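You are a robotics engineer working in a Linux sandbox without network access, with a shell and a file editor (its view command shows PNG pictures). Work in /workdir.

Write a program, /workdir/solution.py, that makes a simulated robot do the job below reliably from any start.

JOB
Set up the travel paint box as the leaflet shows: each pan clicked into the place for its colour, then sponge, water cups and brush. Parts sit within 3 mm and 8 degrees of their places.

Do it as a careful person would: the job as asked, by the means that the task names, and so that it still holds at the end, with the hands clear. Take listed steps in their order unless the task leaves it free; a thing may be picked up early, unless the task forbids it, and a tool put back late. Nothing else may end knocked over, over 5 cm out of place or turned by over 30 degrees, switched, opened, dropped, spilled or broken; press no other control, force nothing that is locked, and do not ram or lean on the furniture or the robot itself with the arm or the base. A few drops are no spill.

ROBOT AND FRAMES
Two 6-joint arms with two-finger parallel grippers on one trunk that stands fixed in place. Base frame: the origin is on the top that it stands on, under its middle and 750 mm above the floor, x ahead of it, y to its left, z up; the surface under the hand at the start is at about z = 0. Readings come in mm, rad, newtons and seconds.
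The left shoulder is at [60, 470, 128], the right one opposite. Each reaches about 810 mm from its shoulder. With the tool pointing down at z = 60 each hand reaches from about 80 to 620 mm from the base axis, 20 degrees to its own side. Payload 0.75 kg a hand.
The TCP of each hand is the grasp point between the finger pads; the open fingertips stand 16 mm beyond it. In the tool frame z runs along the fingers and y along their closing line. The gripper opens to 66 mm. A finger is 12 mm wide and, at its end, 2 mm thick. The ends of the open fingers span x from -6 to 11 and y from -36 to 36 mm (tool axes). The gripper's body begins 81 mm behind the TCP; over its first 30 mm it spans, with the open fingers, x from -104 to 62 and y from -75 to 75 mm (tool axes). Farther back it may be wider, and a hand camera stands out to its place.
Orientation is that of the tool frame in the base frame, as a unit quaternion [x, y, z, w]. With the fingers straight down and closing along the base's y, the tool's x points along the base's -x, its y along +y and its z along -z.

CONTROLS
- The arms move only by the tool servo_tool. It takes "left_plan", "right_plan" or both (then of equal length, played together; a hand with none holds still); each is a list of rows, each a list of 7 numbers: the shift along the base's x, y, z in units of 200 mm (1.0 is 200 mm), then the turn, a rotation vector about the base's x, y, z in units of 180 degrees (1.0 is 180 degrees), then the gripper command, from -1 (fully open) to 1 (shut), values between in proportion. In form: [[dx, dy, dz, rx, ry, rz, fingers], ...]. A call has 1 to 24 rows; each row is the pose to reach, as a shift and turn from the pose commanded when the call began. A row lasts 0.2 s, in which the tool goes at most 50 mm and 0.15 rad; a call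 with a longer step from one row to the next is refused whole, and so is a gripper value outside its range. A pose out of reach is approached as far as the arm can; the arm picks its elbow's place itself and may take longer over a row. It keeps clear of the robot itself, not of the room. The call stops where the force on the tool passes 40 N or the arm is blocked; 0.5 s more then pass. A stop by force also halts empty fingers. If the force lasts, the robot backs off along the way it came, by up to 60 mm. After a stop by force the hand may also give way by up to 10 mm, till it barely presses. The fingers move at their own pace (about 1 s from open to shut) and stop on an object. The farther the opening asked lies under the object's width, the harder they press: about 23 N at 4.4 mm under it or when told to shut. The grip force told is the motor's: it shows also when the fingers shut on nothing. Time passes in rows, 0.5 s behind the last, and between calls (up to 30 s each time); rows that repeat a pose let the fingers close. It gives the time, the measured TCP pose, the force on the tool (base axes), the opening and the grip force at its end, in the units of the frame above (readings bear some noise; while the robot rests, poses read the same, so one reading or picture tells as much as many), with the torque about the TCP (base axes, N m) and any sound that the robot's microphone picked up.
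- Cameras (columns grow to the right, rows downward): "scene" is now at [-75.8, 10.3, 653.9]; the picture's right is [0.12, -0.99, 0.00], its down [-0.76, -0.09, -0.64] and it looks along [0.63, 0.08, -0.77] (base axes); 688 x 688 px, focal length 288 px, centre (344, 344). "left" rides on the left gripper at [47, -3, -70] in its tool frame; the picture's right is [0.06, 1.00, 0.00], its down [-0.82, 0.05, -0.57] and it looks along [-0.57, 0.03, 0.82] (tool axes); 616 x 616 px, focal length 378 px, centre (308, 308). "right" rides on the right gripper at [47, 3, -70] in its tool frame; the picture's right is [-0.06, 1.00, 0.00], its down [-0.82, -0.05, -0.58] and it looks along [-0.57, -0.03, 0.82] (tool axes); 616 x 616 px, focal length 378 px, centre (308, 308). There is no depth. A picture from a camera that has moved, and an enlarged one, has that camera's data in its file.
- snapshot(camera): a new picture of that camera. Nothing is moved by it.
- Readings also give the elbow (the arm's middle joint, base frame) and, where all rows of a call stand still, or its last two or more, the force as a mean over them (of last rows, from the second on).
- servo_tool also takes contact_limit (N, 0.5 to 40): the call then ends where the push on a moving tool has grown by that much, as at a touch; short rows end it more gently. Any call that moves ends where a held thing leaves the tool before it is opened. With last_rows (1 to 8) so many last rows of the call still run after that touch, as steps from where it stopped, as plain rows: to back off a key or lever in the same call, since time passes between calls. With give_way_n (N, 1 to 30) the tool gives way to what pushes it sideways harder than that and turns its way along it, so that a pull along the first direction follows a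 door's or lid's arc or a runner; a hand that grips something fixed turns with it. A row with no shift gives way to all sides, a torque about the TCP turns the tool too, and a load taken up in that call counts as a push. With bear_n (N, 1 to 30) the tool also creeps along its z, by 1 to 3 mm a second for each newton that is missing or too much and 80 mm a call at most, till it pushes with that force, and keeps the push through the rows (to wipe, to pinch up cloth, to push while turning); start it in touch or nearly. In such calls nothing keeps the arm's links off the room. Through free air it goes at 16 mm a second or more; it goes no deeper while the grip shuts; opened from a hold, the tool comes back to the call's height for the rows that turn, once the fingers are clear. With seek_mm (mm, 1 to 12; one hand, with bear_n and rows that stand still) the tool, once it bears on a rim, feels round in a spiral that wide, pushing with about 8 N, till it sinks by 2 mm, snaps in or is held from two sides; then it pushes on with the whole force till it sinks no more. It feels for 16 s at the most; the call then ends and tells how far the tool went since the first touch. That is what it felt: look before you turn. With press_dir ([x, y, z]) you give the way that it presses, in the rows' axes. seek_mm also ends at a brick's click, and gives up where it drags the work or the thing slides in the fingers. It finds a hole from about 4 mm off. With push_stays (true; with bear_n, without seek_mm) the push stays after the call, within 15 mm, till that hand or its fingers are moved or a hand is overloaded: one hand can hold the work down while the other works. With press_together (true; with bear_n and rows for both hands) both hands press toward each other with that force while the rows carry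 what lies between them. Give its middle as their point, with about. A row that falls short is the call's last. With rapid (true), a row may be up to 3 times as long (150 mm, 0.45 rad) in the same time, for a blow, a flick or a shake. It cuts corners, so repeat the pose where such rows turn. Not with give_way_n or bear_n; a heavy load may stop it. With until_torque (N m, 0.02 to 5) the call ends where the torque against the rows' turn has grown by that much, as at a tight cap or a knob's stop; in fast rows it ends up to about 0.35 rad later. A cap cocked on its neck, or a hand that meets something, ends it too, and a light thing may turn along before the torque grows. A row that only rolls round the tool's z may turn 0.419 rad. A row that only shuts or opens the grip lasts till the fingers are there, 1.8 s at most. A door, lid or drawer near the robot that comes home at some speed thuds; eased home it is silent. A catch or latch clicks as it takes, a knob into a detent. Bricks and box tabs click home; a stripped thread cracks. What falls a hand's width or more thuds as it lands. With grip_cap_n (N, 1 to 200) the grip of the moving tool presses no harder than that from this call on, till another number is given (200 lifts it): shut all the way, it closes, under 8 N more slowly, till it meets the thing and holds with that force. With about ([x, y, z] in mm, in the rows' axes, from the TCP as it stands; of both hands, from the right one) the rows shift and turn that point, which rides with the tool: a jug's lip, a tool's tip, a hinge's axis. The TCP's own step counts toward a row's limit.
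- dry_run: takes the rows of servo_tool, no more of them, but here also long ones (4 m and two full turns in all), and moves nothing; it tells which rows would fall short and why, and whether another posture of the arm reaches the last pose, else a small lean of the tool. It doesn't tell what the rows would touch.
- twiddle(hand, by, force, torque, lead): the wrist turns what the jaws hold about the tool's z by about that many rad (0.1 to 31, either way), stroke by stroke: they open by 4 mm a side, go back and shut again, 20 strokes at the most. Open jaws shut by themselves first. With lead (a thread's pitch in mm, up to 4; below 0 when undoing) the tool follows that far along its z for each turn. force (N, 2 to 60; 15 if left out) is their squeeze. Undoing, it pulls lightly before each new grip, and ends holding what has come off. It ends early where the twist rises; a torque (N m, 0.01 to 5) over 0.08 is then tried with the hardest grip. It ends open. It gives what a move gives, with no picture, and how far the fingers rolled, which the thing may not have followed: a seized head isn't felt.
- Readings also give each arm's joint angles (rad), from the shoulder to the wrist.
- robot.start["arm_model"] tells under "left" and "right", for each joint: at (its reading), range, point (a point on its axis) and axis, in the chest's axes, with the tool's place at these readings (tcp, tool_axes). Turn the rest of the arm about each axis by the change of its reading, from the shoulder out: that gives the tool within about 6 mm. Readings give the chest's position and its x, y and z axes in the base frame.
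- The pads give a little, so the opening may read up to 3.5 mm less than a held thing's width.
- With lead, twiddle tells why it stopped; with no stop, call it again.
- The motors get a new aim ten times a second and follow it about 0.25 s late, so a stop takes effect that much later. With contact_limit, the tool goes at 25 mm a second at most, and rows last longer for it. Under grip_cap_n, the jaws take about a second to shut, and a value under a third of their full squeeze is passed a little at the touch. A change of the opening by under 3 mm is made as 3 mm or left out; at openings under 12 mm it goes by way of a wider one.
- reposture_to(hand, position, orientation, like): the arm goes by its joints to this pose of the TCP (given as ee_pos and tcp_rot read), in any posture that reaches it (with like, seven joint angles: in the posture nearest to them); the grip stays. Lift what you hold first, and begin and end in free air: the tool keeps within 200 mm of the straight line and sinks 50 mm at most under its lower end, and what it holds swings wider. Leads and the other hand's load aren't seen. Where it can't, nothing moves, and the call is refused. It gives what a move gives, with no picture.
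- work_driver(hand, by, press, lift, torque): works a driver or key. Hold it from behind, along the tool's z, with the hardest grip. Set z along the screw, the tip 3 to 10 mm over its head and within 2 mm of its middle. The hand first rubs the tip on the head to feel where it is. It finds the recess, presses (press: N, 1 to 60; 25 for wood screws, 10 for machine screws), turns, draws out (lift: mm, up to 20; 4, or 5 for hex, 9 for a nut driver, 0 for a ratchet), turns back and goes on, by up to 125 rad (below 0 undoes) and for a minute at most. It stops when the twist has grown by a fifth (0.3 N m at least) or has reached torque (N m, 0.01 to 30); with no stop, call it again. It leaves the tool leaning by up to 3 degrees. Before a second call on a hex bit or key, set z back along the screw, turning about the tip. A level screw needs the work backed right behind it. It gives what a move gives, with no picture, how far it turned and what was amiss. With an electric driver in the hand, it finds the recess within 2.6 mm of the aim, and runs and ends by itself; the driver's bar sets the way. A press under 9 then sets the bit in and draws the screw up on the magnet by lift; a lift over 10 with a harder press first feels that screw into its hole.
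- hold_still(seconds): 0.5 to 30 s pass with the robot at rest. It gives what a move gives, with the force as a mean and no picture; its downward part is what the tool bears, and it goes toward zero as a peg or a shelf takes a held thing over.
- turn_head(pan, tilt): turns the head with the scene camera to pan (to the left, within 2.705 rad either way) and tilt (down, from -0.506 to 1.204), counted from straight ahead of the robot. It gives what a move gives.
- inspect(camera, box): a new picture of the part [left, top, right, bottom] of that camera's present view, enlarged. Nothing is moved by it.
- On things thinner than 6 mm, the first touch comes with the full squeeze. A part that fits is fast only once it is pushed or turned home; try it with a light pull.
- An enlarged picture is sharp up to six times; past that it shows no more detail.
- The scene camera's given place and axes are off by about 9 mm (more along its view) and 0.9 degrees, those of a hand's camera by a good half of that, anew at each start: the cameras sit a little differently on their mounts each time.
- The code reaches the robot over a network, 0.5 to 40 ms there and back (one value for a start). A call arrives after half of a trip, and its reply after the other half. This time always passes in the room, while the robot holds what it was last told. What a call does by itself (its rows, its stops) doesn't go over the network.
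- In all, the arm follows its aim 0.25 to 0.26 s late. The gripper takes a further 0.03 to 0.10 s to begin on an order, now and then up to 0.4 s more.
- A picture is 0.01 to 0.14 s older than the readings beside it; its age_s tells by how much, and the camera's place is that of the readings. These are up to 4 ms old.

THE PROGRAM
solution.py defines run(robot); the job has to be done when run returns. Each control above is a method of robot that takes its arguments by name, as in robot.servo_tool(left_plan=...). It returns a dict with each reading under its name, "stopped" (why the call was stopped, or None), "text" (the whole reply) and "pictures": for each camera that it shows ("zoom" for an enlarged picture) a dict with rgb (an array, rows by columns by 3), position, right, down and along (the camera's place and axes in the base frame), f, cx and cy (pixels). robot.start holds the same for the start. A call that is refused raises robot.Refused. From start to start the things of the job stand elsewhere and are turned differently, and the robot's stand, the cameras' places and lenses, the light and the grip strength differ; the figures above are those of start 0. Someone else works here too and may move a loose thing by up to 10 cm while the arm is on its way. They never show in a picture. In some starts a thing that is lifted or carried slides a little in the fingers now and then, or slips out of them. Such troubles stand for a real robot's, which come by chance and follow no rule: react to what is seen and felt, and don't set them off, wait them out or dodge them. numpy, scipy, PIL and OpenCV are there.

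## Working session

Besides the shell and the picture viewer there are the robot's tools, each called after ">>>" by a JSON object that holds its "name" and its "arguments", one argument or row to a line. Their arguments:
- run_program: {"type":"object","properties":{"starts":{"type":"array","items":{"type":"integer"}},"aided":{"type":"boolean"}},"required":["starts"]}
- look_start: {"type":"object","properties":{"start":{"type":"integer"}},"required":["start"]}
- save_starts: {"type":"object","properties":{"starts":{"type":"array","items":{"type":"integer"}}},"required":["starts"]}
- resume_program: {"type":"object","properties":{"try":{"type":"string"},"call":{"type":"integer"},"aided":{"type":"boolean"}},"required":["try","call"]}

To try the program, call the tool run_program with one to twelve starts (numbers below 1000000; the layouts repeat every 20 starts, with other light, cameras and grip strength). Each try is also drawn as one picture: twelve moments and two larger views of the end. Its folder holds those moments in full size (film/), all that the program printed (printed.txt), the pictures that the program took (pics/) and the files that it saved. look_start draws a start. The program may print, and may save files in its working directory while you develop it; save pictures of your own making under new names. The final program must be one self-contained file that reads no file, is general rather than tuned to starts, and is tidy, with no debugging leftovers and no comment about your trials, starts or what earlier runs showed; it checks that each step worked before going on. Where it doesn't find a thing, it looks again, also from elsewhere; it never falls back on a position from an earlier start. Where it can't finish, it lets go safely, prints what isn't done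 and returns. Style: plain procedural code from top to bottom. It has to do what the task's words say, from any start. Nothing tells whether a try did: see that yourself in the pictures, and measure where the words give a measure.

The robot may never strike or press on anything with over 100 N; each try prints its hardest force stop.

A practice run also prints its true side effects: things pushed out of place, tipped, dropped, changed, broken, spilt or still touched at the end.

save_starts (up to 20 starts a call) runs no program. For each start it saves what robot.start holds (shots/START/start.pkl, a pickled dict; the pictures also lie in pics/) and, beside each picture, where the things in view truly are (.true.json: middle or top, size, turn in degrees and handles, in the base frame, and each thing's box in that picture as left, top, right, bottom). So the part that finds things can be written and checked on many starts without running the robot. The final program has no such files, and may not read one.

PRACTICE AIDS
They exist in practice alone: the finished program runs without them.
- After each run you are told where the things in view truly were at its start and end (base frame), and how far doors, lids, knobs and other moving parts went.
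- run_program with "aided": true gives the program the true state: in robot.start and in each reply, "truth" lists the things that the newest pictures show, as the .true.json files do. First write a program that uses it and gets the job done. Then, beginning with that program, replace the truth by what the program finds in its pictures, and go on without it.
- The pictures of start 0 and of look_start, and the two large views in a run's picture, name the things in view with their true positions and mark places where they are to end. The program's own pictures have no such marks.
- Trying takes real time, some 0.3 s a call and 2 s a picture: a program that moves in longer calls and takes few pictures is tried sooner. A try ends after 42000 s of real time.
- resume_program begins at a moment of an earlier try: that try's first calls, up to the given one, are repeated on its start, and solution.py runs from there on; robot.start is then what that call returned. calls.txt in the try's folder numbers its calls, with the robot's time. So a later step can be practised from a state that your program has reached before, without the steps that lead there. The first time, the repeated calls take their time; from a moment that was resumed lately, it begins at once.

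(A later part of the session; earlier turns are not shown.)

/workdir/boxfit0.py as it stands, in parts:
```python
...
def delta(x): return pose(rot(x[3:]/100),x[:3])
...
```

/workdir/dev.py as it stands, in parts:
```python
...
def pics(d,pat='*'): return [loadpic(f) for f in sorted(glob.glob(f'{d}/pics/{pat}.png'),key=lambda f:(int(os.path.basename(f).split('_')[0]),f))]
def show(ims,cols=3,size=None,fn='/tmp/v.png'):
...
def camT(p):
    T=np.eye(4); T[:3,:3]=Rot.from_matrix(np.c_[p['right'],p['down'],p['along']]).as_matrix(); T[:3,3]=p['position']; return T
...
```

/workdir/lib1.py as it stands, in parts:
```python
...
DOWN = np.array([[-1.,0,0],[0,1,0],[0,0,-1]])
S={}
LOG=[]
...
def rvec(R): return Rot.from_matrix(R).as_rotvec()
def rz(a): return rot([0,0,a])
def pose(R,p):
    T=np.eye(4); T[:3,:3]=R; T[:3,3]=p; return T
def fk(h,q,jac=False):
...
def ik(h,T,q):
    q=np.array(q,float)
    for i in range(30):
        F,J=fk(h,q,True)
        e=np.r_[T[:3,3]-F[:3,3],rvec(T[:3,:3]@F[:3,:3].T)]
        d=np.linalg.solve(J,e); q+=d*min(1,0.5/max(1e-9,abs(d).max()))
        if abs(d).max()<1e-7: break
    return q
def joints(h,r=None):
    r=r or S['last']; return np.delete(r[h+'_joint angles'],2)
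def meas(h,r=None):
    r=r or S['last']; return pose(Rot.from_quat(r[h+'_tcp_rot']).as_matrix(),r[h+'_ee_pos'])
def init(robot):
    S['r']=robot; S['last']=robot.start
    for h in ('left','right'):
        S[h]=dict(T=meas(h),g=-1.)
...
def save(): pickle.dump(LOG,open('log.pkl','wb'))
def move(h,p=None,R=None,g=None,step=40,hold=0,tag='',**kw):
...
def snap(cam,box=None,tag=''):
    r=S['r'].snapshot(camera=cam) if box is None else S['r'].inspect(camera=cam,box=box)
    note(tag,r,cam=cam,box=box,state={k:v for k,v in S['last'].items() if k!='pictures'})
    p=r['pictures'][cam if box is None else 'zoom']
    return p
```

```bash
cd /workdir
cat > cal0.py <<'E'
from boxfit0 import *
d='runs/006_start0'
L=[l for l in pickle.load(open(d+'/log.pkl','rb')) if l['pics']]
Ps=pics(d)[3:]; V=[(l,p) for l,p in zip(L,Ps) if l['tag']=='box']
P,Ts=pickle.load(open('boxfit1.pkl','rb'))
D=[]
for (l,p),T in zip(V,Ts):
    h=l['cam']; tool=meas(h,l['state']); D.append((h,camT(p),T,joints(h,l['state']),np.linalg.inv(tool)@camT(p)))
HE={}
for h in('left','right'):
    hs=[d[4] for d in D if d[0]==h]; HE[h]=pose(Rot.from_matrix([x[:3,:3] for x in hs]).mean().as_matrix(),np.mean([x[:3,3] for x in hs],0)); print(HE[h].round(4).tolist())
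def grav(h,q):
    T,J=fk(h,q,True)
    # torque of point masses: elbow, wrist, hand
    s=1 if h=='left' else -1
    a=q[1]; el=59.55*np.cos(a)+300*np.sin(a); fo=300*np.sin(q[1]+q[2])
    z=T[:3,2]; tau=np.array([ (J[:3,j]+np.cross(J[3:,j],-110*z))@[0,0,-1.] for j in range(6)])*0.9
    tau[1]+=el*(0.4+0.8)+fo*0.45; tau[2]+=fo*0.45
    return tau*9.81/1000
Q=[ik(h,C@np.linalg.inv(HE[h]),q) for h,C,T,q,_ in D]
G=[grav(d[0],q) for d,q in zip(D,Q)]
def f(x,use,sel):
    out=[]; B=pose(rz(x[3]/100),np.array([292,90,18])+x[:3])
    for (h,C,T,_,_),q,g in zip(D,Q,G):
        o=4 if h=='left' else 22
        dq=x[o:o+6]/100+use*x[o+6:o+12]/100*g
        pred=fk(h,q+dq)@HE[h]@delta(x[o+12:o+18]); true=B@T.copy()
        true=B@pose(T[:3,:3],T[:3,3]*(1+x[40]/100))
        out.append(np.r_[pred[:3,3]-true[:3,3],100*rvec(pred[:3,:3]@true[:3,:3].T)])
    return np.array(out)
for use in (0,1):
    pr=np.r_[1,1,1,1,np.tile(np.r_[[.05]*6,[.1]*6,[.05]*3,[.3]*3],2),.1]
    x=least_squares(lambda x:np.r_[f(x,use,0).ravel(),x*pr*.5],np.zeros(41)).x
    r=f(x,use,0); print('use',use,'rms',np.sqrt((r**2).mean(0)),'box',x[:4],'scale',x[40])
    for o in (4,22): print('  dq deg',np.degrees(x[o:o+6]/100),'flex',x[o+6:o+12],'cam',x[o+12:o+18])
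print(np.c_[r,G].round(1))
E
python3 cal0.py
```

```text
[[0.0596, -0.8167, -0.5739, 47.1962], [0.9982, 0.0488, 0.0343, -2.6217], [0.0, -0.5749, 0.8182, -70.1945], [0.0, 0.0, 0.0, 1.0]]
[[-0.0602, -0.8165, -0.5742, 47.1128], [0.9982, -0.0493, -0.0345, 3.1137], [-0.0001, -0.5752, 0.818, -69.2053], [0.0, 0.0, 0.0, 1.0]]
use 0 rms [0.37 0.37 0.35 0.2  0.3  0.17] box [ 3.7  -2.   -0.32 -1.29] scale 4.526440505489862
  dq deg [ 0.87 -0.11  0.05 -0.02 -2.45 -0.18] flex [0. 0. 0. 0. 0. 0.] cam [ 1.84  0.27  1.29 -0.4   0.19  0.11]
  dq deg [ 1.41 -1.26  1.59 -2.12 -3.61  6.73] flex [-0. -0.  0. -0.  0. -0.] cam [ 3.08 -3.08  7.97  0.76 -1.2  -0.49]
use 1 rms [0.32 0.37 0.28 0.15 0.14 0.14] box [ 2.07 -1.91 -0.3  -1.64] scale 4.567057978595425
  dq deg [ 1.03 -0.66  0.04  0.03 -2.31 -0.22] flex [0.   0.08 0.06 2.04 0.95 0.  ] cam [ 1.85 -0.46  2.21 -0.34  0.18  0.11]
  dq deg [ 1.63 -2.97  1.64 -2.14 -3.44  7.26] flex [ 0.    0.32  0.05  6.31 -1.71  0.  ] cam [ 3.36 -3.1   8.46  0.45 -1.05 -0.36]
[[ 0.   0.2 -0.6  0.1  0.3  0.   0.   8.2  3.7 -0.3 -0.3  0. ]
 [ 0.2 -0.3 -0.3  0.1  0.2 -0.1  0.   8.2  3.6 -0.3 -0.3  0. ]
 [-0.   0.5 -0.3 -0.1 -0.1 -0.1  0.   6.6  3.7 -0.  -0.   0. ]
 [ 0.5  0.3 -0.1 -0.2  0.1 -0.1  0.   6.5  3.7  0.   0.  -0. ]
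 [ 0.3  0.5  0.2 -0.2  0.   0.1  0.   5.6  3.5  0.  -0.  -0. ]
 [ 0.6 -1.   0.3  0.2  0.2  0.1  0.   7.4  3.8  0.   0.  -0. ]
 [-0.2  0.3 -0.3  0.1 -0.  -0.1  0.   7.   3.8 -0.  -0.  -0. ]
 [ 0.   0.4  0.1 -0.  -0.  -0.3  0.   6.5  3.7 -0.  -0.   0. ]
 [ 0.2  0.3 -0.2 -0.3 -0.  -0.   0.   6.2  3.5 -0.  -0.   0. ]
 [ 0.1 -0.2  0.4 -0.1  0.1 -0.   0.   6.6  3.6 -0.  -0.   0. ]
 [-0.7 -0.3 -0.1 -0.2 -0.3 -0.2  0.   7.1  3.7 -0.  -0.   0. ]
 [ 0.  -0.2  0.6  0.3  0.   0.   0.   8.4  3.6  0.1 -0.4 -0. ]
 [-0.5  0.4 -0.4 -0.3  0.   0.   0.   5.3  3.8 -0.2  0.1 -0. ]
 [ 0.   0.  -0.1 -0.2  0.2  0.4  0.   5.4  3.8  0.2  0.1 -0. ]
 [-0.2 -0.3 -0.1 -0.  -0.  -0.2  0.   6.7  3.6 -0.2 -0.2 -0. ]
 [ 0.  -0.4  0.2 -0.   0.  -0.2  0.   7.   3.8 -0.  -0.   0. ]
 [-0.1 -0.6  0.2  0.2  0.2 -0.2  0.   7.6  3.9 -0.  -0.   0. ]
 [-0.1  0.5  0.2  0.   0.1  0.1  0.   7.   3.8 -0.  -0.   0. ]
 [-0.   0.2 -0.1 -0.1  0.2  0.1  0.   6.8  3.8  0.  -0.   0. ]
 [-0.4 -0.2 -0.1 -0.  -0.1  0.   0.   7.2  3.9  0.  -0.  -0. ]
 [-0.  -0.2  0.1  0.1  0.   0.2  0.   7.4  3.9  0.  -0.   0. ]
 [ 0.1 -0.1  0.2  0.  -0.   0.   0.   7.3  3.7  0.  -0.   0. ]
 [ 0.9  0.2  0.2  0.   0.3  0.1  0.   7.1  3.6  0.  -0.  -0. ]
 [-0.3 -0.5 -0.  -0.2  0.1 -0.   0.   5.9  3.8 -0.2  0.2  0. ]
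 [-0.1 -0.  -0.5 -0.  -0.   0.   0.   8.1  3.9  0.   0.  -0. ]
 [ 0.1  0.2  0.4  0.   0.1  0.1  0.   8.4  3.9 -0.   0.  -0. ]
 [-0.1  0.1  0.1  0.2 -0.2  0.2  0.   8.4  3.9 -0.  -0.  -0. ]
 [ 0.1 -0.4  0.1  0.1 -0.1 -0.1  0.   8.8  3.9 -0.  -0.  -0. ]
 [-0.2  0.3 -0.3  0.   0.2 -0.1  0.   9.   4.1 -0.1  0.2 -0. ]
 [ 0.2 -0.2  0.2 -0.2  0.1  0.1  0.   8.4  4.1 -0.2  0.3 -0. ]]
```

```bash
cd /workdir
python3 -c "
from dev import *
P=pics('runs/006_start0','*zoom')[6:]
ims=[np.uint8(255*(p['rgb']/255.)**.5) for p in (P[0],P[2],P[4])]
show(ims)
import pickle
for l in pickle.load(open('runs/006_start0/log.pkl','rb')):
    if l['tag']=='fingz': print(l['state']['left_finger_gap'],end=' ')
print(P[0]['f'],P[0]['cx'],P[0]['cy'])"
```

```text
66.0 50.1 33.0 17.1 0.0 646.4 308.0 287.5
```

View /tmp/v.png

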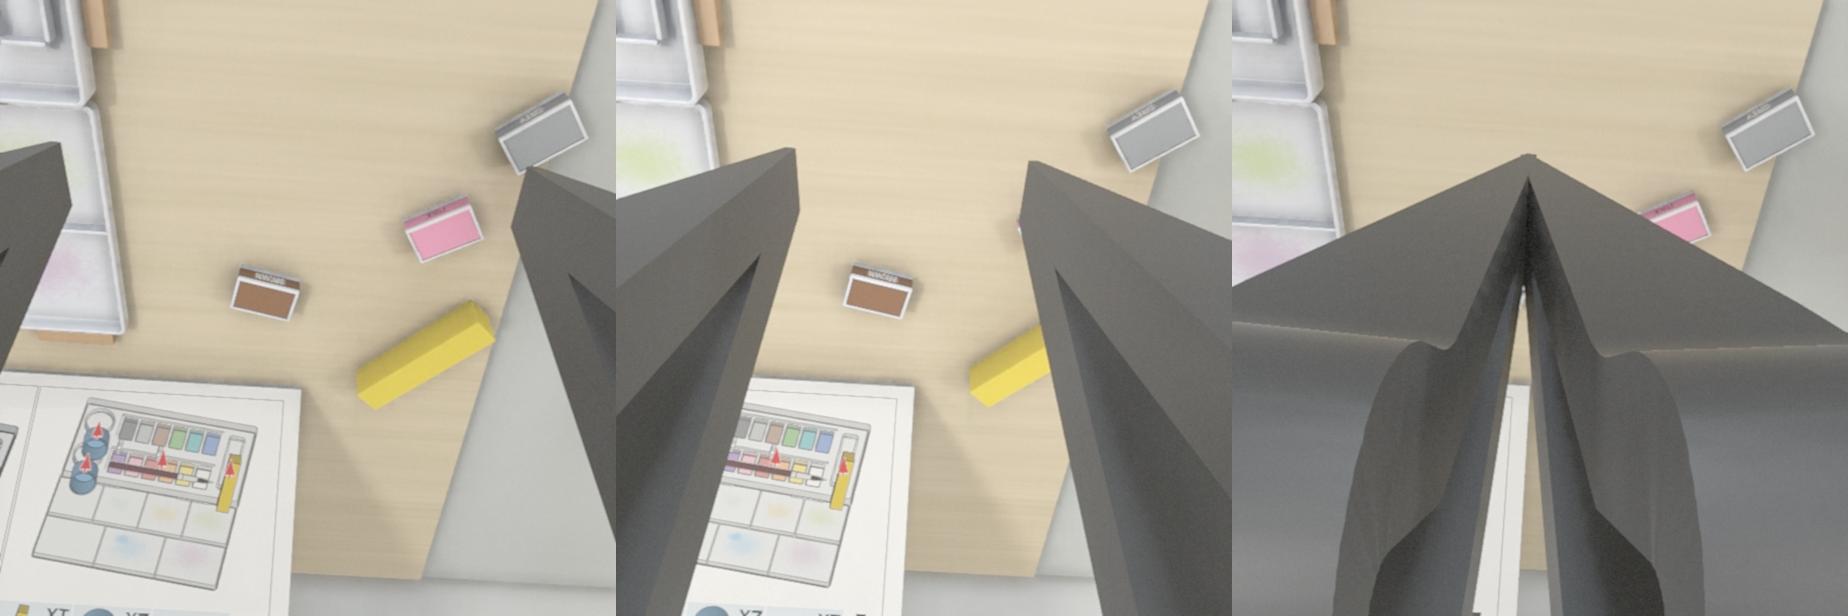

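```bash
cd /workdir; cat lib1.py > solution.py; cat >> solution.py <<'E'
def run(robot):
    init(robot)
    tr=robot.start['truth']; tr=tr['things'] if isinstance(tr,dict) else tr
    tr=[t for t in tr if 'box' not in t['name']]
    for h,s in (('left',1),('right',-1)):
        move(h,[300,s*520,300],DOWN)
    for h,s in (('left',1),('right',-1)):
        for t in sorted(tr,key=lambda t:t['centre'][1]*s):
            c=np.array(t['centre'])
            if (c[1]>0)!=(s>0): continue
            az=np.arctan2(c[1]-470*s,c[0]-60); a=np.radians(t['yaw'])
            if 'pan' not in t['name']: a=a+np.pi/2
            if 'cup' in t['name'] or c[0]>440: a=0
            a=az+(a-az+np.pi/2)%np.pi-np.pi/2
            R=rz(a)@DOWN
            p=S[h]['T'][:3,3]; move(h,[p[0],p[1],max(p[2],130)])
            p=c+rz(a)@[15,0,0]
            move(h,[p[0],p[1],130],R); move(h,[p[0],p[1],c[2]+55])
            pic=snap(h,tag=t['name'])
            d=c-pic['position']; u=np.array([d@pic['right'],d@pic['down']])/(d@pic['along'])*pic['f']+308
            u=np.clip(u,130,486)
            snap(h,[int(u[0]-130),int(u[1]-130),int(u[0]+130),int(u[1]+130)],tag=t['name']); LOG[-1]['truth']=t; LOG[-2]['truth']=t
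        p=S[h]['T'][:3,3]; move(h,[p[0],p[1],200]); move(h,[300,s*520,300],DOWN)
    save()
E
```

```text
(no output)
```

>>> {"name": "run_program", "arguments": {
  "starts": [0,19],
  "aided": true
}}

```text
start 0: the program ran to its end; ended at 70 s after 86 calls; force stops 0; side effects: none; picture: runs/007_start0/film.png
truly, at the start (base frame, mm): firm sponge block middle [478.0, 361.0, 23.0], turned -134.0 degrees; small water cup middle [397.0, -95.0, 27.0], turned -90.0 degrees; small water cup middle [196.0, -210.0, 27.0], turned 40.0 degrees; short travel brush middle [466.0, -122.0, 28.0], turned -90.0 degrees; white full pan middle [413.0, -153.0, 19.0], turned 179.0 degrees; yellow full pan middle [156.0, 171.0, 6.0], turned -30.0 degrees; orange full pan middle [365.0, -231.0, 13.0], turned 178.0 degrees; red full pan middle [197.0, 406.0, 15.0], turned -22.0 degrees; pink full pan middle [403.0, 359.0, 19.0], turned 30.0 degrees; purple full pan middle [368.0, -176.0, 19.0], turned 17.0 degrees; blue full pan middle [180.0, 72.0, 13.0], turned -122.0 degrees; teal full pan middle [273.0, -126.0, 19.0], turned -126.0 degrees; green full pan middle [199.0, 2.0, 19.0], turned 93.0 degrees; brown full pan middle [446.0, 279.0, 19.0], turned -13.0 degrees; grey full pan middle [355.0, 390.0, 19.0], turned 37.0 degrees; black full pan middle [249.0, -230.0, 13.0], turned 0.0 degrees
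truly, at the end (base frame, mm): firm sponge block middle [478.0, 361.0, 23.0], turned -134.0 degrees; small water cup middle [397.0, -95.0, 27.0], turned -90.0 degrees; small water cup middle [196.0, -210.0, 27.0], turned 40.0 degrees; short travel brush middle [466.0, -122.0, 28.0], turned -90.0 degrees; white full pan middle [413.0, -153.0, 19.0], turned 179.0 degrees; yellow full pan middle [156.0, 171.0, 6.0], turned -30.0 degrees; orange full pan middle [365.0, -231.0, 13.0], turned 178.0 degrees; red full pan middle [197.0, 406.0, 15.0], turned -22.0 degrees; pink full pan middle [403.0, 359.0, 19.0], turned 30.0 degrees; purple full pan middle [368.0, -176.0, 19.0], turned 17.0 degrees; blue full pan middle [180.0, 72.0, 13.0], turned -122.0 degrees; teal full pan middle [273.0, -126.0, 19.0], turned -126.0 degrees; green full pan middle [199.0, 2.0, 19.0], turned 93.0 degrees; brown full pan middle [446.0, 279.0, 19.0], turned -13.0 degrees; grey full pan middle [355.0, 390.0, 19.0], turned 37.0 degrees; black full pan middle [249.0, -230.0, 13.0], turned 0.0 degrees

start 19: the program ran to its end; ended at 81 s after 86 calls; force stops 0; side effects: none; picture: runs/007_start19/film.png
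truly, at the start (base frame, mm): firm sponge block middle [243.0, 423.0, 8.0], turned 145.0 degrees; small water cup middle [157.0, -90.0, 17.0], turned -87.0 degrees; small water cup middle [264.0, -111.0, 27.0], turned 170.0 degrees; short travel brush middle [466.0, -122.0, 28.0], turned -90.0 degrees; white full pan middle [210.0, -169.0, 19.0], turned -164.0 degrees; yellow full pan middle [180.0, 244.0, 13.0], turned 136.0 degrees; orange full pan middle [326.0, -73.0, 19.0], turned 134.0 degrees; red full pan middle [408.0, 333.0, 19.0], turned -116.0 degrees; pink full pan middle [330.0, 304.0, 19.0], turned 68.0 degrees; purple full pan middle [176.0, 1.0, 6.0], turned -90.0 degrees; blue full pan middle [183.0, 123.0, 13.0], turned 90.0 degrees; teal full pan middle [358.0, -245.0, 10.0], turned 113.0 degrees; green full pan middle [296.0, -235.0, 12.0], turned -8.0 degrees; brown full pan middle [177.0, 338.0, 10.0], turned -176.0 degrees; grey full pan middle [490.0, 335.0, 19.0], turned 74.0 degrees; black full pan middle [226.0, -240.0, 10.0], turned -87.0 degrees
truly, at the end (base frame, mm): firm sponge block middle [243.0, 423.0, 8.0], turned 145.0 degrees; small water cup middle [157.0, -90.0, 17.0], turned -87.0 degrees; small water cup middle [264.0, -111.0, 27.0], turned 170.0 degrees; short travel brush middle [466.0, -122.0, 28.0], turned -90.0 degrees; white full pan middle [210.0, -169.0, 19.0], turned -164.0 degrees; yellow full pan middle [180.0, 244.0, 13.0], turned 136.0 degrees; orange full pan middle [326.0, -73.0, 19.0], turned 134.0 degrees; red full pan middle [408.0, 333.0, 19.0], turned -116.0 degrees; pink full pan middle [330.0, 304.0, 19.0], turned 68.0 degrees; purple full pan middle [176.0, 1.0, 6.0], turned -90.0 degrees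; blue full pan middle [183.0, 123.0, 13.0], turned 90.0 degrees; teal full pan middle [358.0, -245.0, 10.0], turned 113.0 degrees; green full pan middle [296.0, -235.0, 12.0], turned -8.0 degrees; brown full pan middle [177.0, 338.0, 10.0], turned -176.0 degrees; grey full pan middle [490.0, 335.0, 19.0], turned 74.0 degrees; black full pan middle [226.0, -240.0, 10.0], turned -87.0 degrees
```

```bash
cd /workdir; python3 -c "
from dev import *
ims=[p['rgb'] for s in (0,19) for p in pics(f'runs/007_start{s}','*zoom')]
show(ims,7,280)"
```

```text
(no output)
```

View /tmp/v.png

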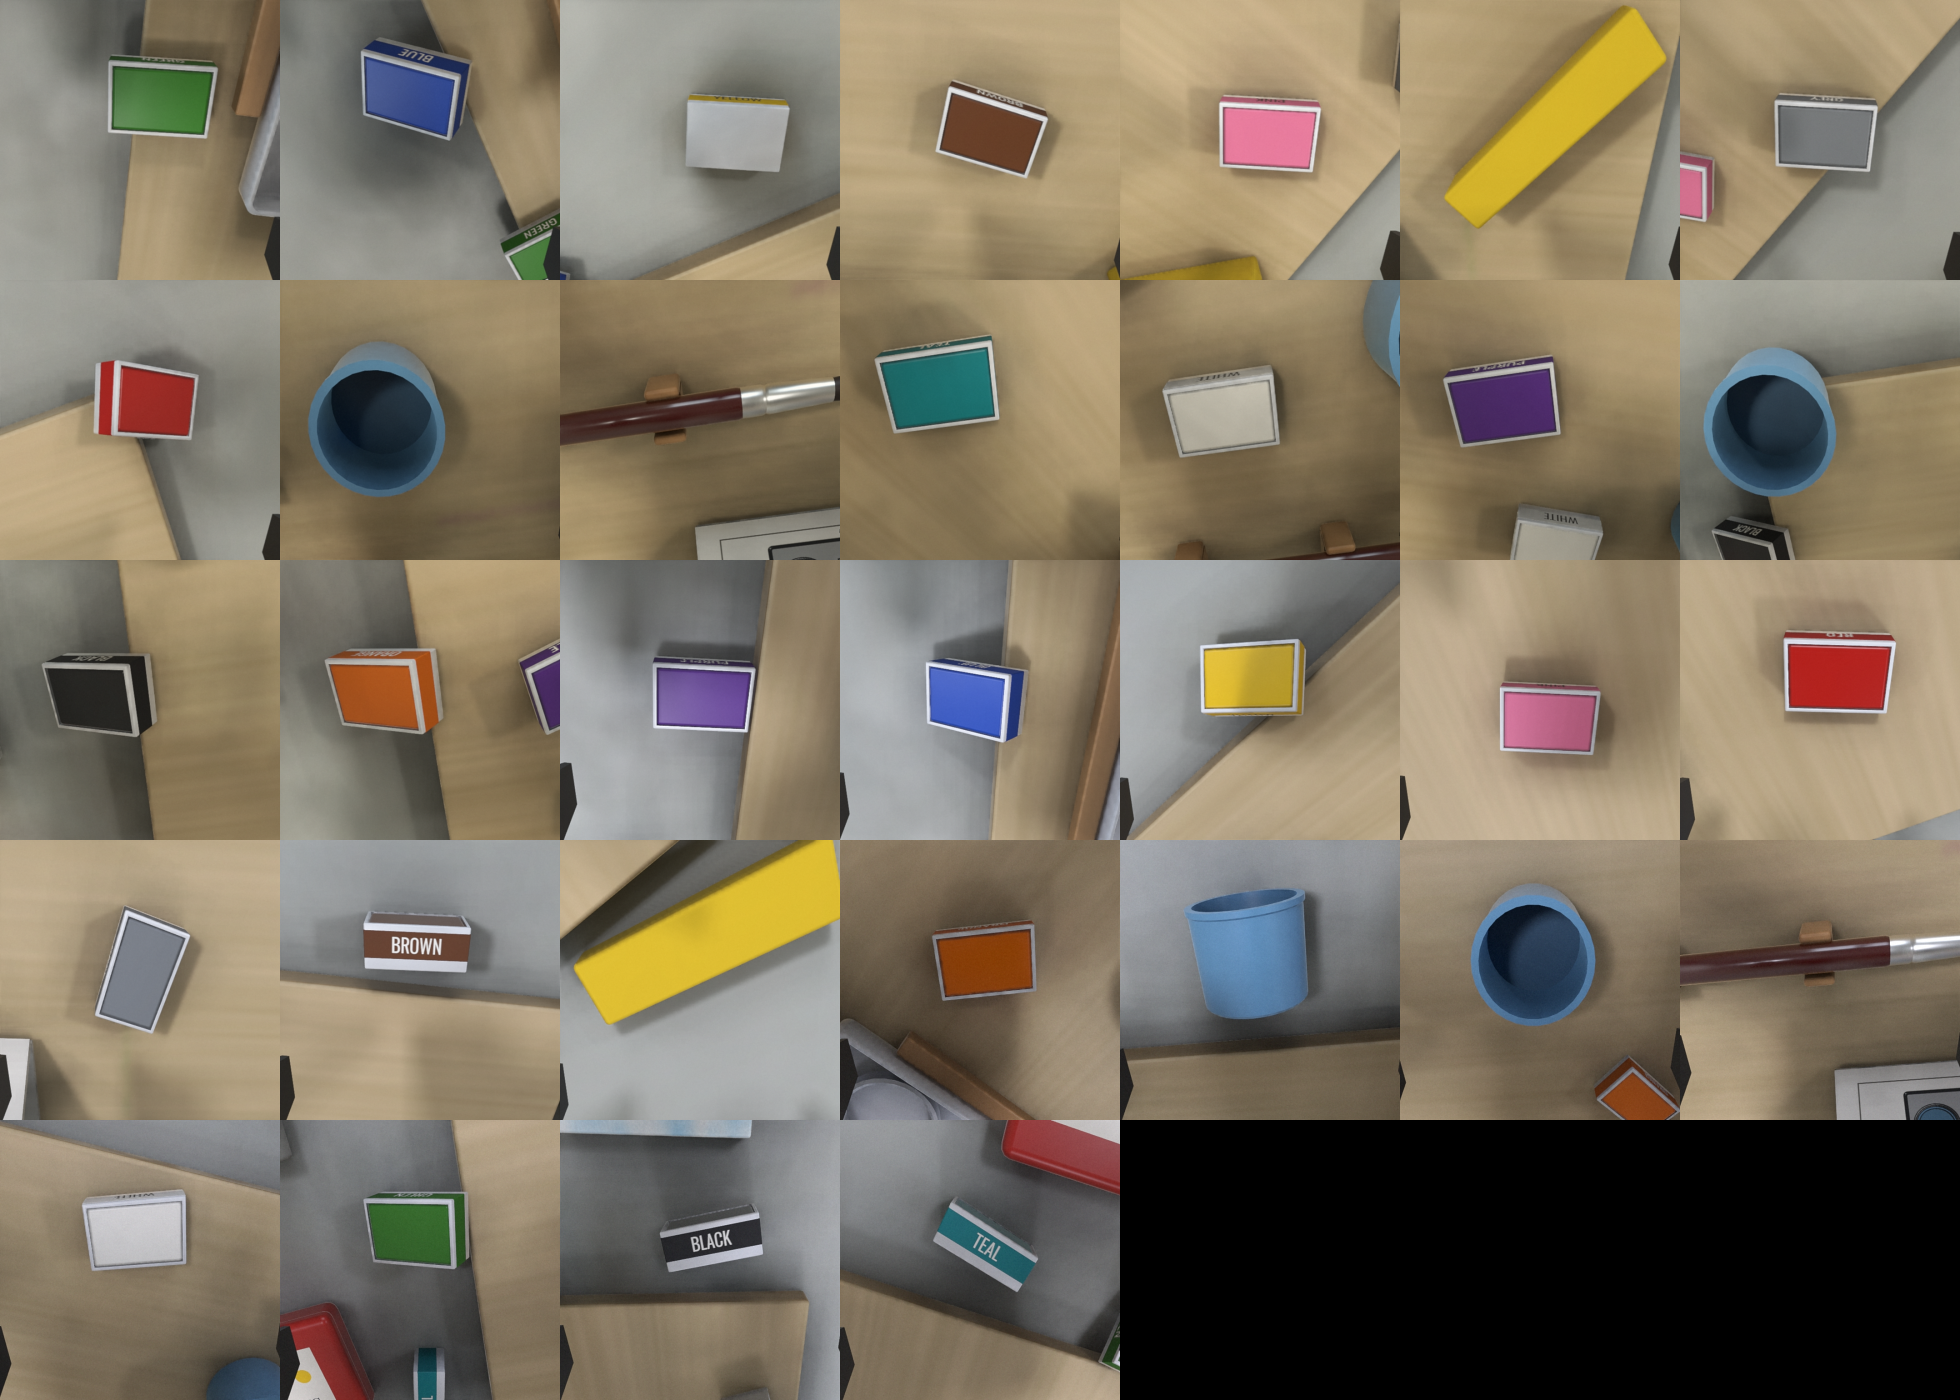

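```bash
cd /workdir
mkdir -p src; cat > src/p1_geom.py <<'E'
import numpy as np
import cv2
from scipy.ndimage import gaussian_filter1d
from scipy.optimize import least_squares, linear_sum_assignment
from scipy.spatial import ConvexHull
from scipy.spatial.transform import Rotation

SIDE = {"left": 1, "right": -1}
EX, EY, EZ = np.eye(3)
DOWN = np.diag([-1.0, 1.0, -1.0])


# ---------------------------------------------------------------- geometry

def turn(vector):
    return Rotation.from_rotvec(np.asarray(vector, float)).as_matrix()


def turn_vector(R):
    return Rotation.from_matrix(R).as_rotvec()


def pose(R=None, p=(0, 0, 0)):
    T = np.eye(4)
    T[:3, 3] = p
    if R is not None:
        T[:3, :3] = R
    return T


def inverse(T):
    return pose(T[:3, :3].T, -T[:3, :3].T @ T[:3, 3])


def apply(T, X):
    return np.asarray(X, float) @ T[:3, :3].T + T[:3, 3]


def shifted(T, d):
    return pose(T[:3, :3], T[:3, 3] + d)


def nudged(T, x):
    """T shifted by x[:3] and turned about its own origin by x[3:]."""
    return pose(turn(x[3:]) @ T[:3, :3], T[:3, 3] + x[:3])


def difference(A, B):
    """The shift and turn that take pose B to pose A."""
    return np.r_[A[:3, 3] - B[:3, 3], turn_vector(A[:3, :3] @ B[:3, :3].T)]


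def unit(v):
    return v / (np.linalg.norm(v, axis=-1, keepdims=True) + 1e-12)


def corners(low, high):
    return np.array([(x, y, z) for x in (low[0], high[0]) for y in (low[1], high[1])
                     for z in (low[2], high[2])], float)


def solid(points):
    """The convex hull of points as planes: inside is where all are negative."""
    return np.unique(ConvexHull(points).equations.round(6), axis=0)


def moved_solid(T, planes):
    normals = planes[:, :3] @ T[:3, :3].T
    return np.c_[normals, planes[:, 3] - normals @ T[:3, 3]]


def clearance(planes, X):
    return (X @ planes[:, :3].T + planes[:, 3]).max(-1)


def hides(planes, eye, X):
    """Which of the points X the solid hides from the eye."""
    start = planes[:, :3] @ eye + planes[:, 3]
    rate = (X - eye) @ planes[:, :3].T + 1e-9
    t = -start / rate
    enter = np.where(rate < 0, t, 0).max(1)
    leave = np.where(rate > 0, t, 1).min(1)
    return (np.minimum(leave, 1) - enter) * np.linalg.norm(X - eye, axis=1) > 0.3


# ---------------------------------------------------------------- the arms' kinematics

def forward(hand, q):
    """Tool pose and Jacobian at the six joint angles q."""
    s = SIDE[hand]
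    links = ((60, 470 * s, 128), (0, 0, 0), (59.55, 0, 300), (0, 0, 0), (0, 0, 300), (0, 0, 0))
    R, p, axes, points = np.eye(3), np.zeros(3), np.zeros((6, 3)), np.zeros((6, 3))
    for j in range(6):
        p = p + R @ links[j]
        c, n = np.cos(q[j]), np.sin(q[j])
        if j in (1, 2, 4):
            axes[j], R = R[:, 1], R @ ((c, 0, n), (0, 1, 0), (-n, 0, c))
        else:
            axes[j], R = -s * R[:, 2], R @ ((c, s * n, 0), (-s * n, c, 0), (0, 0, 1))
        points[j] = p
    p = p + 199.8 * R[:, 2]
    return pose(R, p), np.hstack([np.cross(axes, p - points), axes]).T


def backward(hand, T):
    """Joint angles (elbow up, wrist bent down) for the tool pose T; None if out of reach."""
    s = SIDE[hand]
    wrist = T[:3, 3] - 199.8 * T[:3, 2] - (60, 470 * s, 128)
    upper, fore, far = np.hypot(59.55, 300), 300, np.linalg.norm(wrist)
    if not 60 < far < upper + fore:
        return None
    lean = np.arctan2(np.hypot(*wrist[:2]), wrist[2])
    lean -= np.arccos((upper ** 2 + far ** 2 - fore ** 2) / (2 * upper * far))
    bend = np.pi - np.arccos((upper ** 2 + fore ** 2 - far ** 2) / (2 * upper * fore))
    crook = np.arctan2(59.55, 300)
    azimuth = np.arctan2(wrist[1], wrist[0])
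    W = (turn(azimuth * EZ) @ turn((lean + bend) * EY)).T @ T[:3, :3]
    return np.array([-s * azimuth, lean - crook, bend + crook, -s * np.arctan2(W[1, 2], W[0, 2]),
                     np.arccos(np.clip(W[2, 2], -1, 1)), -s * np.arctan2(W[2, 1], -W[2, 0])])
E
cat > src/p2_models.py <<'E'


# ---------------------------------------------------------------- what the things look like
# A model is a table of short edge pieces. Its columns: place, piece vector, the way to the
# brighter side (zero if unknown), the normals of the two faces that meet there, and its sort.

MARKING, OUTLINE, RIB = 0, 1, 2
NONE = np.zeros(3)


def line(a, b, sort, face=EZ, other=None, bright=NONE, spacing=3.0):
    a, b = np.array(a, float), np.array(b, float)
    n = max(1, int(round(np.linalg.norm(b - a) / spacing)))
    rest = np.r_[(b - a) / n, bright, face, face if other is None else other, sort]
    return np.c_[a + np.outer((np.arange(n) + 0.5) / n, b - a), np.tile(rest, (n, 1))]


def block_model(size, spacing=3.0):
    half, rows = np.array(size) / 2, []
    for i in range(3):
        along, u, v = np.roll(np.eye(3), -i, 0)
        for a in (u, -u):
            for b in (v, -v):
                rows.append(line((a + b - 0.93 * along) * half, (a + b + 0.93 * along) * half,
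                                 OUTLINE, a, b, spacing=spacing))
    return np.vstack(rows)


def pan_model(banded, size=(19, 30, 12), rim=1.2, band=(-3.0, 4.7), sunk=0.0):
    half, rows = np.array(size) / 2, [block_model(size)]
    for out, along in ((EX, EY), (-EX, EY), (EY, EX), (-EY, EX)):
        a, b = (out - along) * half, (out + along) * half
        top = (half[2] - sunk) * EZ - rim * out
        rows.append(line(a + top + 1.5 * rim * along, b + top - 1.5 * rim * along, MARKING, bright=out))
        for z, bright in zip(band, (-EZ, EZ)) if banded else ():
            rows.append(line(a + z * EZ + along, b + z * EZ - along, MARKING, out, bright=bright))
    return np.vstack(rows)


def round_model(profile, facets=36, spacing=3.0):
    """The outline of a body turned about z, from its (radius, z) profile, bottom to top."""
    rows, step = [], 2 * np.pi / facets
    path = np.array([(0, profile[0][1])] + list(profile) + [(0, profile[-1][1])], float)
    slopes = unit(np.diff(path, axis=0))
    for angle in np.arange(facets) * step:
        at = lambda r, z, a: np.array([r * np.cos(angle + a), r * np.sin(angle + a), z])
        normal = lambda i, a: at(slopes[i, 1], -slopes[i, 0], a)
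        for i in range(1, len(path) - 1):
            rows.append(line(at(*path[i], -step / 2), at(*path[i], step / 2), OUTLINE,
                             normal(i - 1, 0), normal(i, 0), spacing=9))
            if path[i + 1, 1] - path[i, 1] > 3:
                rows.append(line(at(*path[i], 0), at(*path[i + 1], 0), OUTLINE,
                                 normal(i, -step / 2), normal(i, step / 2), spacing=spacing))
    return np.vstack(rows)


def circle(centre, radius, sort, bright=0, pieces=36):
    rays = [np.array([np.cos(a), np.sin(a), 0]) for a in np.linspace(0, 2 * np.pi, pieces + 1)]
    return np.vstack([line(centre + radius * a, centre + radius * b, sort, bright=bright * a, spacing=9)
                      for a, b in zip(rays, rays[1:])])


def finger_model(gap, A=(8, 0, 16), A2=(8, 1.5, 16), B=(-3, 0, 16), C=(-12, 1, -14), D=(17, 16, -14)):
    rows = []
    for s in (1, -1):
        a, a2, b, c, d = (np.array(P) * (1, s, 1) + (0, s * gap / 2, 0) for P in (A, A2, B, C, D))
        for p, q, bright in ((a2, d, EX), (a, a2, EZ), (a, b, -s * EY), (b, c, -s * EY)):
            rows.append(line(p + 0.1 * (q - p), q + 0.1 * (p - q), MARKING, -EZ, bright=bright, spacing=1.2))
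    return np.vstack(rows)


def box_model(k=1.0455):
    rows = []
    for s in (1, -1):
        for i in range(7):
            y = 4.1 + 22 * (i - 3)
            rows.append(line((s * 13, y, 0), (s * 39, y, 0), RIB, spacing=4))
        for x in (10.04, 41.97):
            rows.append(line((s * x, -62, 0.27), (s * x, 70, 0.27), RIB, spacing=4))
        rows.append(line((-34, 90.9 + s * 9.38, 2.75), (34, 90.9 + s * 9.38, 2.75), RIB, spacing=4))
        rows.append(line((s * 38.15, 84, 2.75), (s * 38.15, 98, 2.75), RIB))
        rows.append(circle(np.array([s * 26, -89.3, 2.06]), 18.17, RIB, pieces=28))
        rows.append(line((s * 57.9, -108, 8.76), (s * 57.9, 108, 8.76), RIB, spacing=6))
        rows.append(line((-52, s * 113.7, 8.76), (52, s * 113.7, 8.76), RIB, spacing=5))
    F = np.vstack(rows)
    F[:, :6] *= k
    return F
E
cat > src/p3_vision.py <<'E'


# ---------------------------------------------------------------- fitting models to pictures

def camera_pose(picture):
    axes = np.c_[picture["right"], picture["down"], picture["along"]]
    return pose(Rotation.from_matrix(axes).as_matrix(), picture["position"])


def make_view(picture, T, solids=()):
    """A picture with the pose of its camera and the solids that may hide things in it."""
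    return {"rgb": np.asarray(picture["rgb"], np.float32), "T": T, "f": picture["f"],
            "c": np.array([picture["cx"], picture["cy"]]) - 0.5, "solids": list(solids)}


def project(view, X):
    local = (X - view["T"][:3, 3]) @ view["T"][:3, :3]
    return local[..., :2] / np.maximum(local[..., 2:], 1) * view["f"] + view["c"]


def rays(view, u):
    flat = (np.asarray(u, float) - view["c"]) / view["f"]
    return np.concatenate([flat, np.ones_like(flat[..., :1])], -1) @ view["T"][:3, :3].T


def on_level(view, u, z):
    """Where the rays through the pixels u meet the height z."""
    eye, ray = view["T"][:3, 3], rays(view, u)
    return eye + ray * (z - eye[2]) / np.minimum(ray[..., 2:], -1e-3)


def sample(image, u, blank=0):
    flat = np.clip(u, -9999, 9999).reshape(len(u), -1, 2).astype(np.float32)
    values = cv2.remap(image, flat[..., 0], flat[..., 1], cv2.INTER_LINEAR, borderValue=(blank,) * 3)
    return values.reshape(u.shape[:-1] + image.shape[2:])


def in_sight(view, X, margin=3):
    u = project(view, X)
    seen = ((u > margin) & (u < np.array(view["rgb"].shape[1::-1]) - 1 - margin)).all(1)
    for planes in view["solids"]:
        seen &= ~hides(planes, view["T"][:3, 3], X)
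    return seen


def facing(model, eyes):
    """Which edge pieces show from the eyes (given in the model's frame)."""
    to_eye = unit(eyes[..., None, :] - model[:, :3])
    a, b = (to_eye * model[:, 9:12]).sum(-1), (to_eye * model[:, 12:15]).sum(-1)
    return np.where(model[:, 15] == OUTLINE, a * b < 0, a > 0.22)


def match_edges(view, model, T, reach):
    """Seeks each visible edge piece of the model within reach (mm) across itself.

    Gives the pieces' places, the planes through the eye in which the picture shows them,
    how strongly it shows them (0 to 1), and their lengths as seen."""
    eye = view["T"][:3, 3]
    model = model[facing(model, apply(inverse(T), eye))]
    model = model[in_sight(view, apply(T, model[:, :3]))]
    X = apply(T, model[:, :3])
    if len(X) < 6:
        return X[:0], X[:0], np.zeros(0), np.zeros(0)
    u = project(view, X)
    scale = view["f"] / ((X - eye) @ view["T"][:3, 2])
    along = project(view, X + model[:, 3:6] @ T[:3, :3].T) - u
    across = unit(along[:, ::-1] * (1, -1))
    to_bright = ((project(view, X + model[:, 6:9] @ T[:3, :3].T) - u) * across).sum(1)
    across[to_bright < 0] *= -1
    pixel = 1 / np.median(scale)
    step = max(min(0.5 * pixel, 0.2), reach / 14)
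    edge_blur, rib_blur = max(0.8 * pixel, 0.12 * reach) / step, max(0.8, pixel) / step
    is_rib = model[:, 15] == RIB
    n = int(reach / step + 3 * (rib_blur if is_rib.any() else edge_blur)) + 2
    offsets = np.arange(-n, n + 1) * step
    grid = (u[:, None, None] + (across * scale[:, None])[:, None, None] * offsets[:, None, None]
            + along[:, None, None] * np.linspace(-0.4, 0.4, 5)[:, None])
    profile = sample(view["rgb"], grid, np.nan).mean(2)
    level = gaussian_filter1d(profile, 2 * edge_blur, axis=1, truncate=2, mode="nearest")
    level = np.nanmean(np.nan_to_num(level[:, n - 1:n + 2], nan=99), axis=(1, 2))[:, None] + 20
    slope = gaussian_filter1d(profile, edge_blur, order=1, axis=1, truncate=3) * (2.5 * edge_blur)
    signed = np.abs(model[:, 6:9]).any(1)[:, None]
    response = np.where(signed, (slope.mean(2) + slope.max(2)) / 2, np.sqrt((slope ** 2).mean(2)) * 1.2)
    if is_rib.any():
        grey = profile[is_rib].mean(2)
        response[is_rib] = gaussian_filter1d(grey, rib_blur, order=2, axis=1, truncate=3) * (-4 * rib_blur ** 2)
    response = np.nan_to_num(response / level)
    low, mid, high = response[:, :-2], response[:, 1:-1], response[:, 2:]
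    offsets = offsets[1:-1]
    strength = np.clip(mid, 0, None) ** 2 / (mid ** 2 + 0.08 ** 2)
    strength *= (mid >= low) & (mid > high) & (np.abs(offsets) <= reach)
    best = np.arange(len(u)), np.argmax(strength * (1 + 0.3 * np.tanh(mid)) / (1 + (offsets / reach) ** 2), 1)
    low, mid, high = low[best], mid[best], high[best]
    shift = offsets[best[1]] + step * np.clip((low - high) / (2 * (low - 2 * mid + high) - 1e-9), -1, 1)
    found = u + across * (shift * scale)[:, None]
    planes = unit(np.cross(rays(view, found), rays(view, found + along)))
    return X, planes, strength[best], np.linalg.norm(along, axis=1) / scale


def fit_model(view, model, T, reaches, prior=None, spread=(30, 30, 30, 1, 1, 1)):
    """Refines the pose T of a model, held to the prior within spread (mm and rad).

    Gives the pose, the share of the visible edge length that fits, and that length."""
    eye, prior, spread = view["T"][:3, 3], T if prior is None else prior, np.array(spread, float)
    pixel = np.linalg.norm(T[:3, 3] - eye) / view["f"]
    for reach in reaches:
        reach = max(reach, 1.5 * pixel)
        X, planes, strength, length = match_edges(view, model, T, reach)
        if len(X) == 0:
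            return T, 0.0, 0.0
        local = apply(inverse(T), X)
        for noise in (reach / 2, reach / 3, reach / 5):
            X = apply(T, local)
            miss = ((X - eye) * planes).sum(1)
            J = np.c_[planes, np.cross(X - T[:3, 3], planes)]
            weight = strength * length / (noise ** 2 + miss ** 2) / 6
            H = (J.T * weight) @ J + np.diag(spread ** -2)
            T = nudged(T, -np.linalg.solve(H, J.T @ (weight * miss) + difference(T, prior) / spread ** 2))
    miss = ((apply(T, local) - eye) * planes).sum(1)
    fits = strength * np.exp(-0.5 * (miss / max(0.3, 0.6 * pixel)) ** 2)
    return T, (fits * length).sum() / length.sum(), length.sum()
E
cat > build.sh <<'E'
#!/bin/bash
cd /workdir; cat src/p[0-9]*.py > core.py; cat core.py $1 > solution.py
E
chmod +x build.sh; cat src/p[0-9]*.py > core.py
cat > dev2.py <<'E'
from dev import loadpic,pics,show,glob,pickle,json,os
from core import *
def overlay(view,items,scale=1,crop=None):
    im=np.uint8(view['rgb']).copy()
    if scale!=1: im=cv2.resize(im,None,fx=scale,fy=scale,interpolation=cv2.INTER_CUBIC)
    for model,T,col in items:
        m=model[facing(model,apply(inverse(T),view['T'][:3,3]))]
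        if not len(m): continue
        X=apply(T,m[:,:3]); X=X[in_sight(view,X)]
        for u in project(view,X): cv2.circle(im,tuple(int(a) for a in np.round(((u+.5)*scale-.5)*8)),9,col,-1,cv2.LINE_AA,3)
    if crop is not None:
        X,w=crop; u=(project(view,np.array(X,float))*scale); r=w*scale*view['f']/np.linalg.norm(X-view['T'][:3,3])
        im=cv2.getRectSubPix(im,(int(2*r),int(2*r)),(float(u[0]),float(u[1])))
    return im
def logged(d):
    L=[l for l in pickle.load(open(d+'/log.pkl','rb')) if l['pics']]
    return list(zip(L,pics(d)[3:]))
E
cat > fing0.py <<'E'
from dev2 import *
import lib1
for i in range(200):
    h=['left','right'][i%2]; q=np.random.uniform([-1,-.5,.6,-1,.2,-3],[1,.8,2.5,1,2,3]); T=forward(h,q)[0]
    assert abs(T-lib1.fk(h,q)).max()<1e-6
    b=backward(h,T)
    if abs(b-q).max()>1e-6 and np.hypot(*(T[:2,3]-199.8*T[:2,2]-(60,470*SIDE[h])))>150: print('bad',q,b)
V=[(l,p) for l,p in logged('runs/006_start0') if l['tag'] in('fing','fingz')]
HE=pose(Rotation.from_matrix([[0.0596,-0.8167,-0.5739],[0.9982,0.0488,0.0343],[0,-0.5749,0.8182]]).as_matrix(),[47.2,-2.6,-70.2])
C=HE@pose(turn([-.0034,.0018,.001]),[1.85,-.1,1.8])
l,p=V[1]; v=make_view(p,C)
def tri(ul,ur,gap):
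    a,b=rays(v,ul),rays(v,ur); e=C[:3,3]
    f=lambda x:np.r_[project(v,np.array([x[0],-x[1]+x[3],x[2]]))-ul,project(v,np.array([x[0],x[1]+x[3],x[2]]))-ur]
    return f
# two openings (66, 33) of the same corner, left finger and right finger
for n,pts in dict(A=[(62,144),(528,167),(179,149),(413,161)],A2=[(54,142),(535,167),(171,148),(420,161)],B=[(72,206),(511,227),(184,210),(404,220)]).items():
    f=lambda x:np.concatenate([project(v,apply(pose(turn([0,0,x[4]]),[0,x[3],0]),[x[0],s*(g/2+x[1]),x[2]]))-u for u,s,g in zip(pts,(-1,1,-1,1),(66,66,33,33))])
    r=least_squares(f,[5,0,16,0,0]); print(n,r.x,r.fun)
E
python3 fing0.py
```

```text
A [ 8.54  0.15 17.17  0.34 -0.01] [-0.52 -0.32 -0.54 -0.29  0.51  0.52  0.55  0.08]
A2 [ 8.62  1.22 17.22  0.27 -0.  ] [-0.61  0.01 -0.63 -0.13  0.61  0.12  0.63 -0.01]
B [-1.14  0.07 16.96  0.33 -0.  ] [ 0.3  -0.72  0.32 -0.87 -0.3   0.57 -0.33  1.02]
```

```bash
cd /workdir; cat > fing1.py <<'E'
from dev2 import *
V=[(l,p) for l,p in logged('runs/006_start0') if l['tag'] in('fing','fingz') and l['state']['left_finger_gap']>10]
HE=pose(Rotation.from_matrix([[0.0596,-0.8167,-0.5739],[0.9982,0.0488,0.0343],[0,-0.5749,0.8182]]).as_matrix(),[47.2,-2.6,-70.2])
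C=HE@pose(turn([-.0034,.0018,.001]),[1.85,-.1,1.8])
# line points from two openings
l,p=V[1]; v=make_view(p,C)
def lines(P0,ends,z=-14):
    def f(x):
        out=[]
        for u,s,g in zip(ends,(-1,1,-1,1),(66,66,33,33)):
            a=project(v,np.array([P0[0],s*(g/2+P0[1])+.3,P0[2]])); b=project(v,np.array([x[0],s*(g/2+x[1])+.3,z]))
            d=unit(b-a); out.append((u[0]-a[0])*d[1]-(u[1]-a[1])*d[0])
        return out
    r=least_squares(f,[0,2]); print(r.x,r.fun); return (*r.x,z)
Cc=lines((-1.14,.07,16.96),[(0,365),(616,515),(84,616),(486,616)])
D=lines((8.62,1.22,17.2),[(0,157),(616,193),(0,200),(616,240)])
x=np.r_[8.54,.15,17.17,8.62,1.22,17.22,-1.14,.07,16.96,Cc[:2],D[:2]]
mk=lambda x,g:finger_model(g,x[0:3],x[3:6],x[6:9],(*x[9:11],-14),(*x[11:13],-14))
T=pose()
for reach in (2,1,.5,.3):
    Ms=[]
    for l,p in V:
        v=make_view(p,C); g=l['state']['left_finger_gap']; m=mk(x,g)
        X,pl,st,ln=match_edges(v,m,T,reach); loc=apply(inverse(T),X)
        idx=[np.argmin(np.linalg.norm(m[:,:3]-a,axis=1)) for a in loc]
        Ms.append((g,idx,pl,st,len(m)))
    def f(y):
        out=[]
        for g,idx,pl,st,n in Ms:
            m=mk(y[:13],g)
            if len(m)!=n: return np.ones(NN)*9
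            out.append(((apply(pose(turn([y[15],0,y[14]]),[0,y[13],0]),m[idx,:3])-C[:3,3])*pl).sum(1)*st)
        return np.r_[np.concatenate(out),(y[:13]-x)*.05,(y[2]-y[5])*3,(y[2]-y[8])*3,(y[0]-y[3])*3]
    NN=sum(len(m[1]) for m in Ms)+16
    r=least_squares(f,np.r_[x,0,0,0],loss='cauchy',f_scale=.1); x=r.x[:13]; T=pose(turn([r.x[15],0,r.x[14]]),[0,r.x[13],0]); print(r.x,np.median(abs(r.fun)))
res=[]
for s in range(20):
    st=pickle.load(open(f'shots/{s}/start.pkl','rb'))
    for h in SIDE:
        tool=pose(Rotation.from_quat(st[h+'_tcp_rot']).as_matrix(),st[h+'_ee_pos'])
        p=st['pictures'][h]; he=inverse(tool)@camera_pose(p); v=make_view(p,he)
        Tf,q,L=fit_model(v,mk(x,st[h+'_finger_gap']),pose(),(8,6,4,2,1,.5,.5),spread=(5,5,5,.012,.012,.012))
        res.append(np.r_[Tf[:3,3],np.degrees(turn_vector(Tf[:3,:3])),q,L,he[:3,3]])
res=np.array(res); print(res[:12].round(1)); ok=res[:,6]>.7; print(ok.sum(),res[ok].mean(0),res[ok].std(0))
E
python3 fing1.py
```

```text
[-6.47  0.74] [ 2.72 -0.08  7.96  9.61]
[15.32 14.16] [4.06 1.85 1.34 1.45]
[ 8.56  0.1  17.19  8.77  1.27 17.27 -1.19  0.01 16.97 -6.5   0.75 15.35 14.17  0.06 -0.01 -0.01] 0.055139628886818046
[ 8.56  0.1  17.19  8.77  1.27 17.27 -1.19  0.01 16.97 -6.5   0.75 15.35 14.17  0.   -0.   -0.  ] 0.12431856118994225
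[ 8.56  0.1  17.19  8.77  1.27 17.27 -1.19  0.01 16.97 -6.5   0.75 15.35 14.17  0.   -0.   -0.  ] 0.06988425411540478
[ 8.56  0.1  17.19  8.77  1.27 17.27 -1.19  0.01 16.97 -6.5   0.75 15.35 14.17  0.   -0.01 -0.01] 0.026056223520495296
[[  0.4  -1.8  -1.1   0.3   0.3  -0.1   0.8 103.7  46.8  -2.7 -70.3]
 [  3.1  -1.4  -6.9  -0.6  -0.2   0.2   0.8 107.3  47.5   3.6 -69.3]
 [  0.4  -3.5  -1.1  -0.2  -0.2   0.2   0.4 103.7  47.7  -3.4 -70.3]
 [ -7.1   3.5   1.5   0.1   0.6  -0.    0.9 104.4  46.6   3.  -69.2]
 [ -6.2  -0.2   2.4  -0.2  -0.5   0.5   0.9 102.8  48.   -3.  -70.2]
 [ -2.2   0.7  -9.4   0.1  -0.4  -0.4   0.8 110.   46.8   2.3 -69.1]
 [  3.4  -3.3  -4.2  -0.4   0.6   0.2   0.8 105.6  47.   -2.  -70. ]
 [ -0.5  -0.4   3.9  -0.3   0.1   0.    0.9 101.9  48.2   3.  -68.9]
 [ -3.5   0.7   4.1   0.   -0.4   0.1   0.9 101.4  47.6  -2.8 -70. ]
 [  0.5  -1.7  -6.8  -0.2   0.1   0.    0.8 107.9  47.1   2.3 -69.1]
 [  1.1  -4.9   3.7  -0.5   0.    0.4   0.8 100.9  46.5  -2.8 -70.3]
 [ -1.7   3.7   6.   -0.2   0.1   0.2   0.9 100.8  47.1   3.7 -69.1]]
39 [  0.02   0.33  -0.51   0.01   0.1   -0.09   0.84 103.97  47.26   0.19 -69.6 ] [3.34 2.43 4.27 0.31 0.29 0.53 0.04 2.41 0.56 2.88 0.67]
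```

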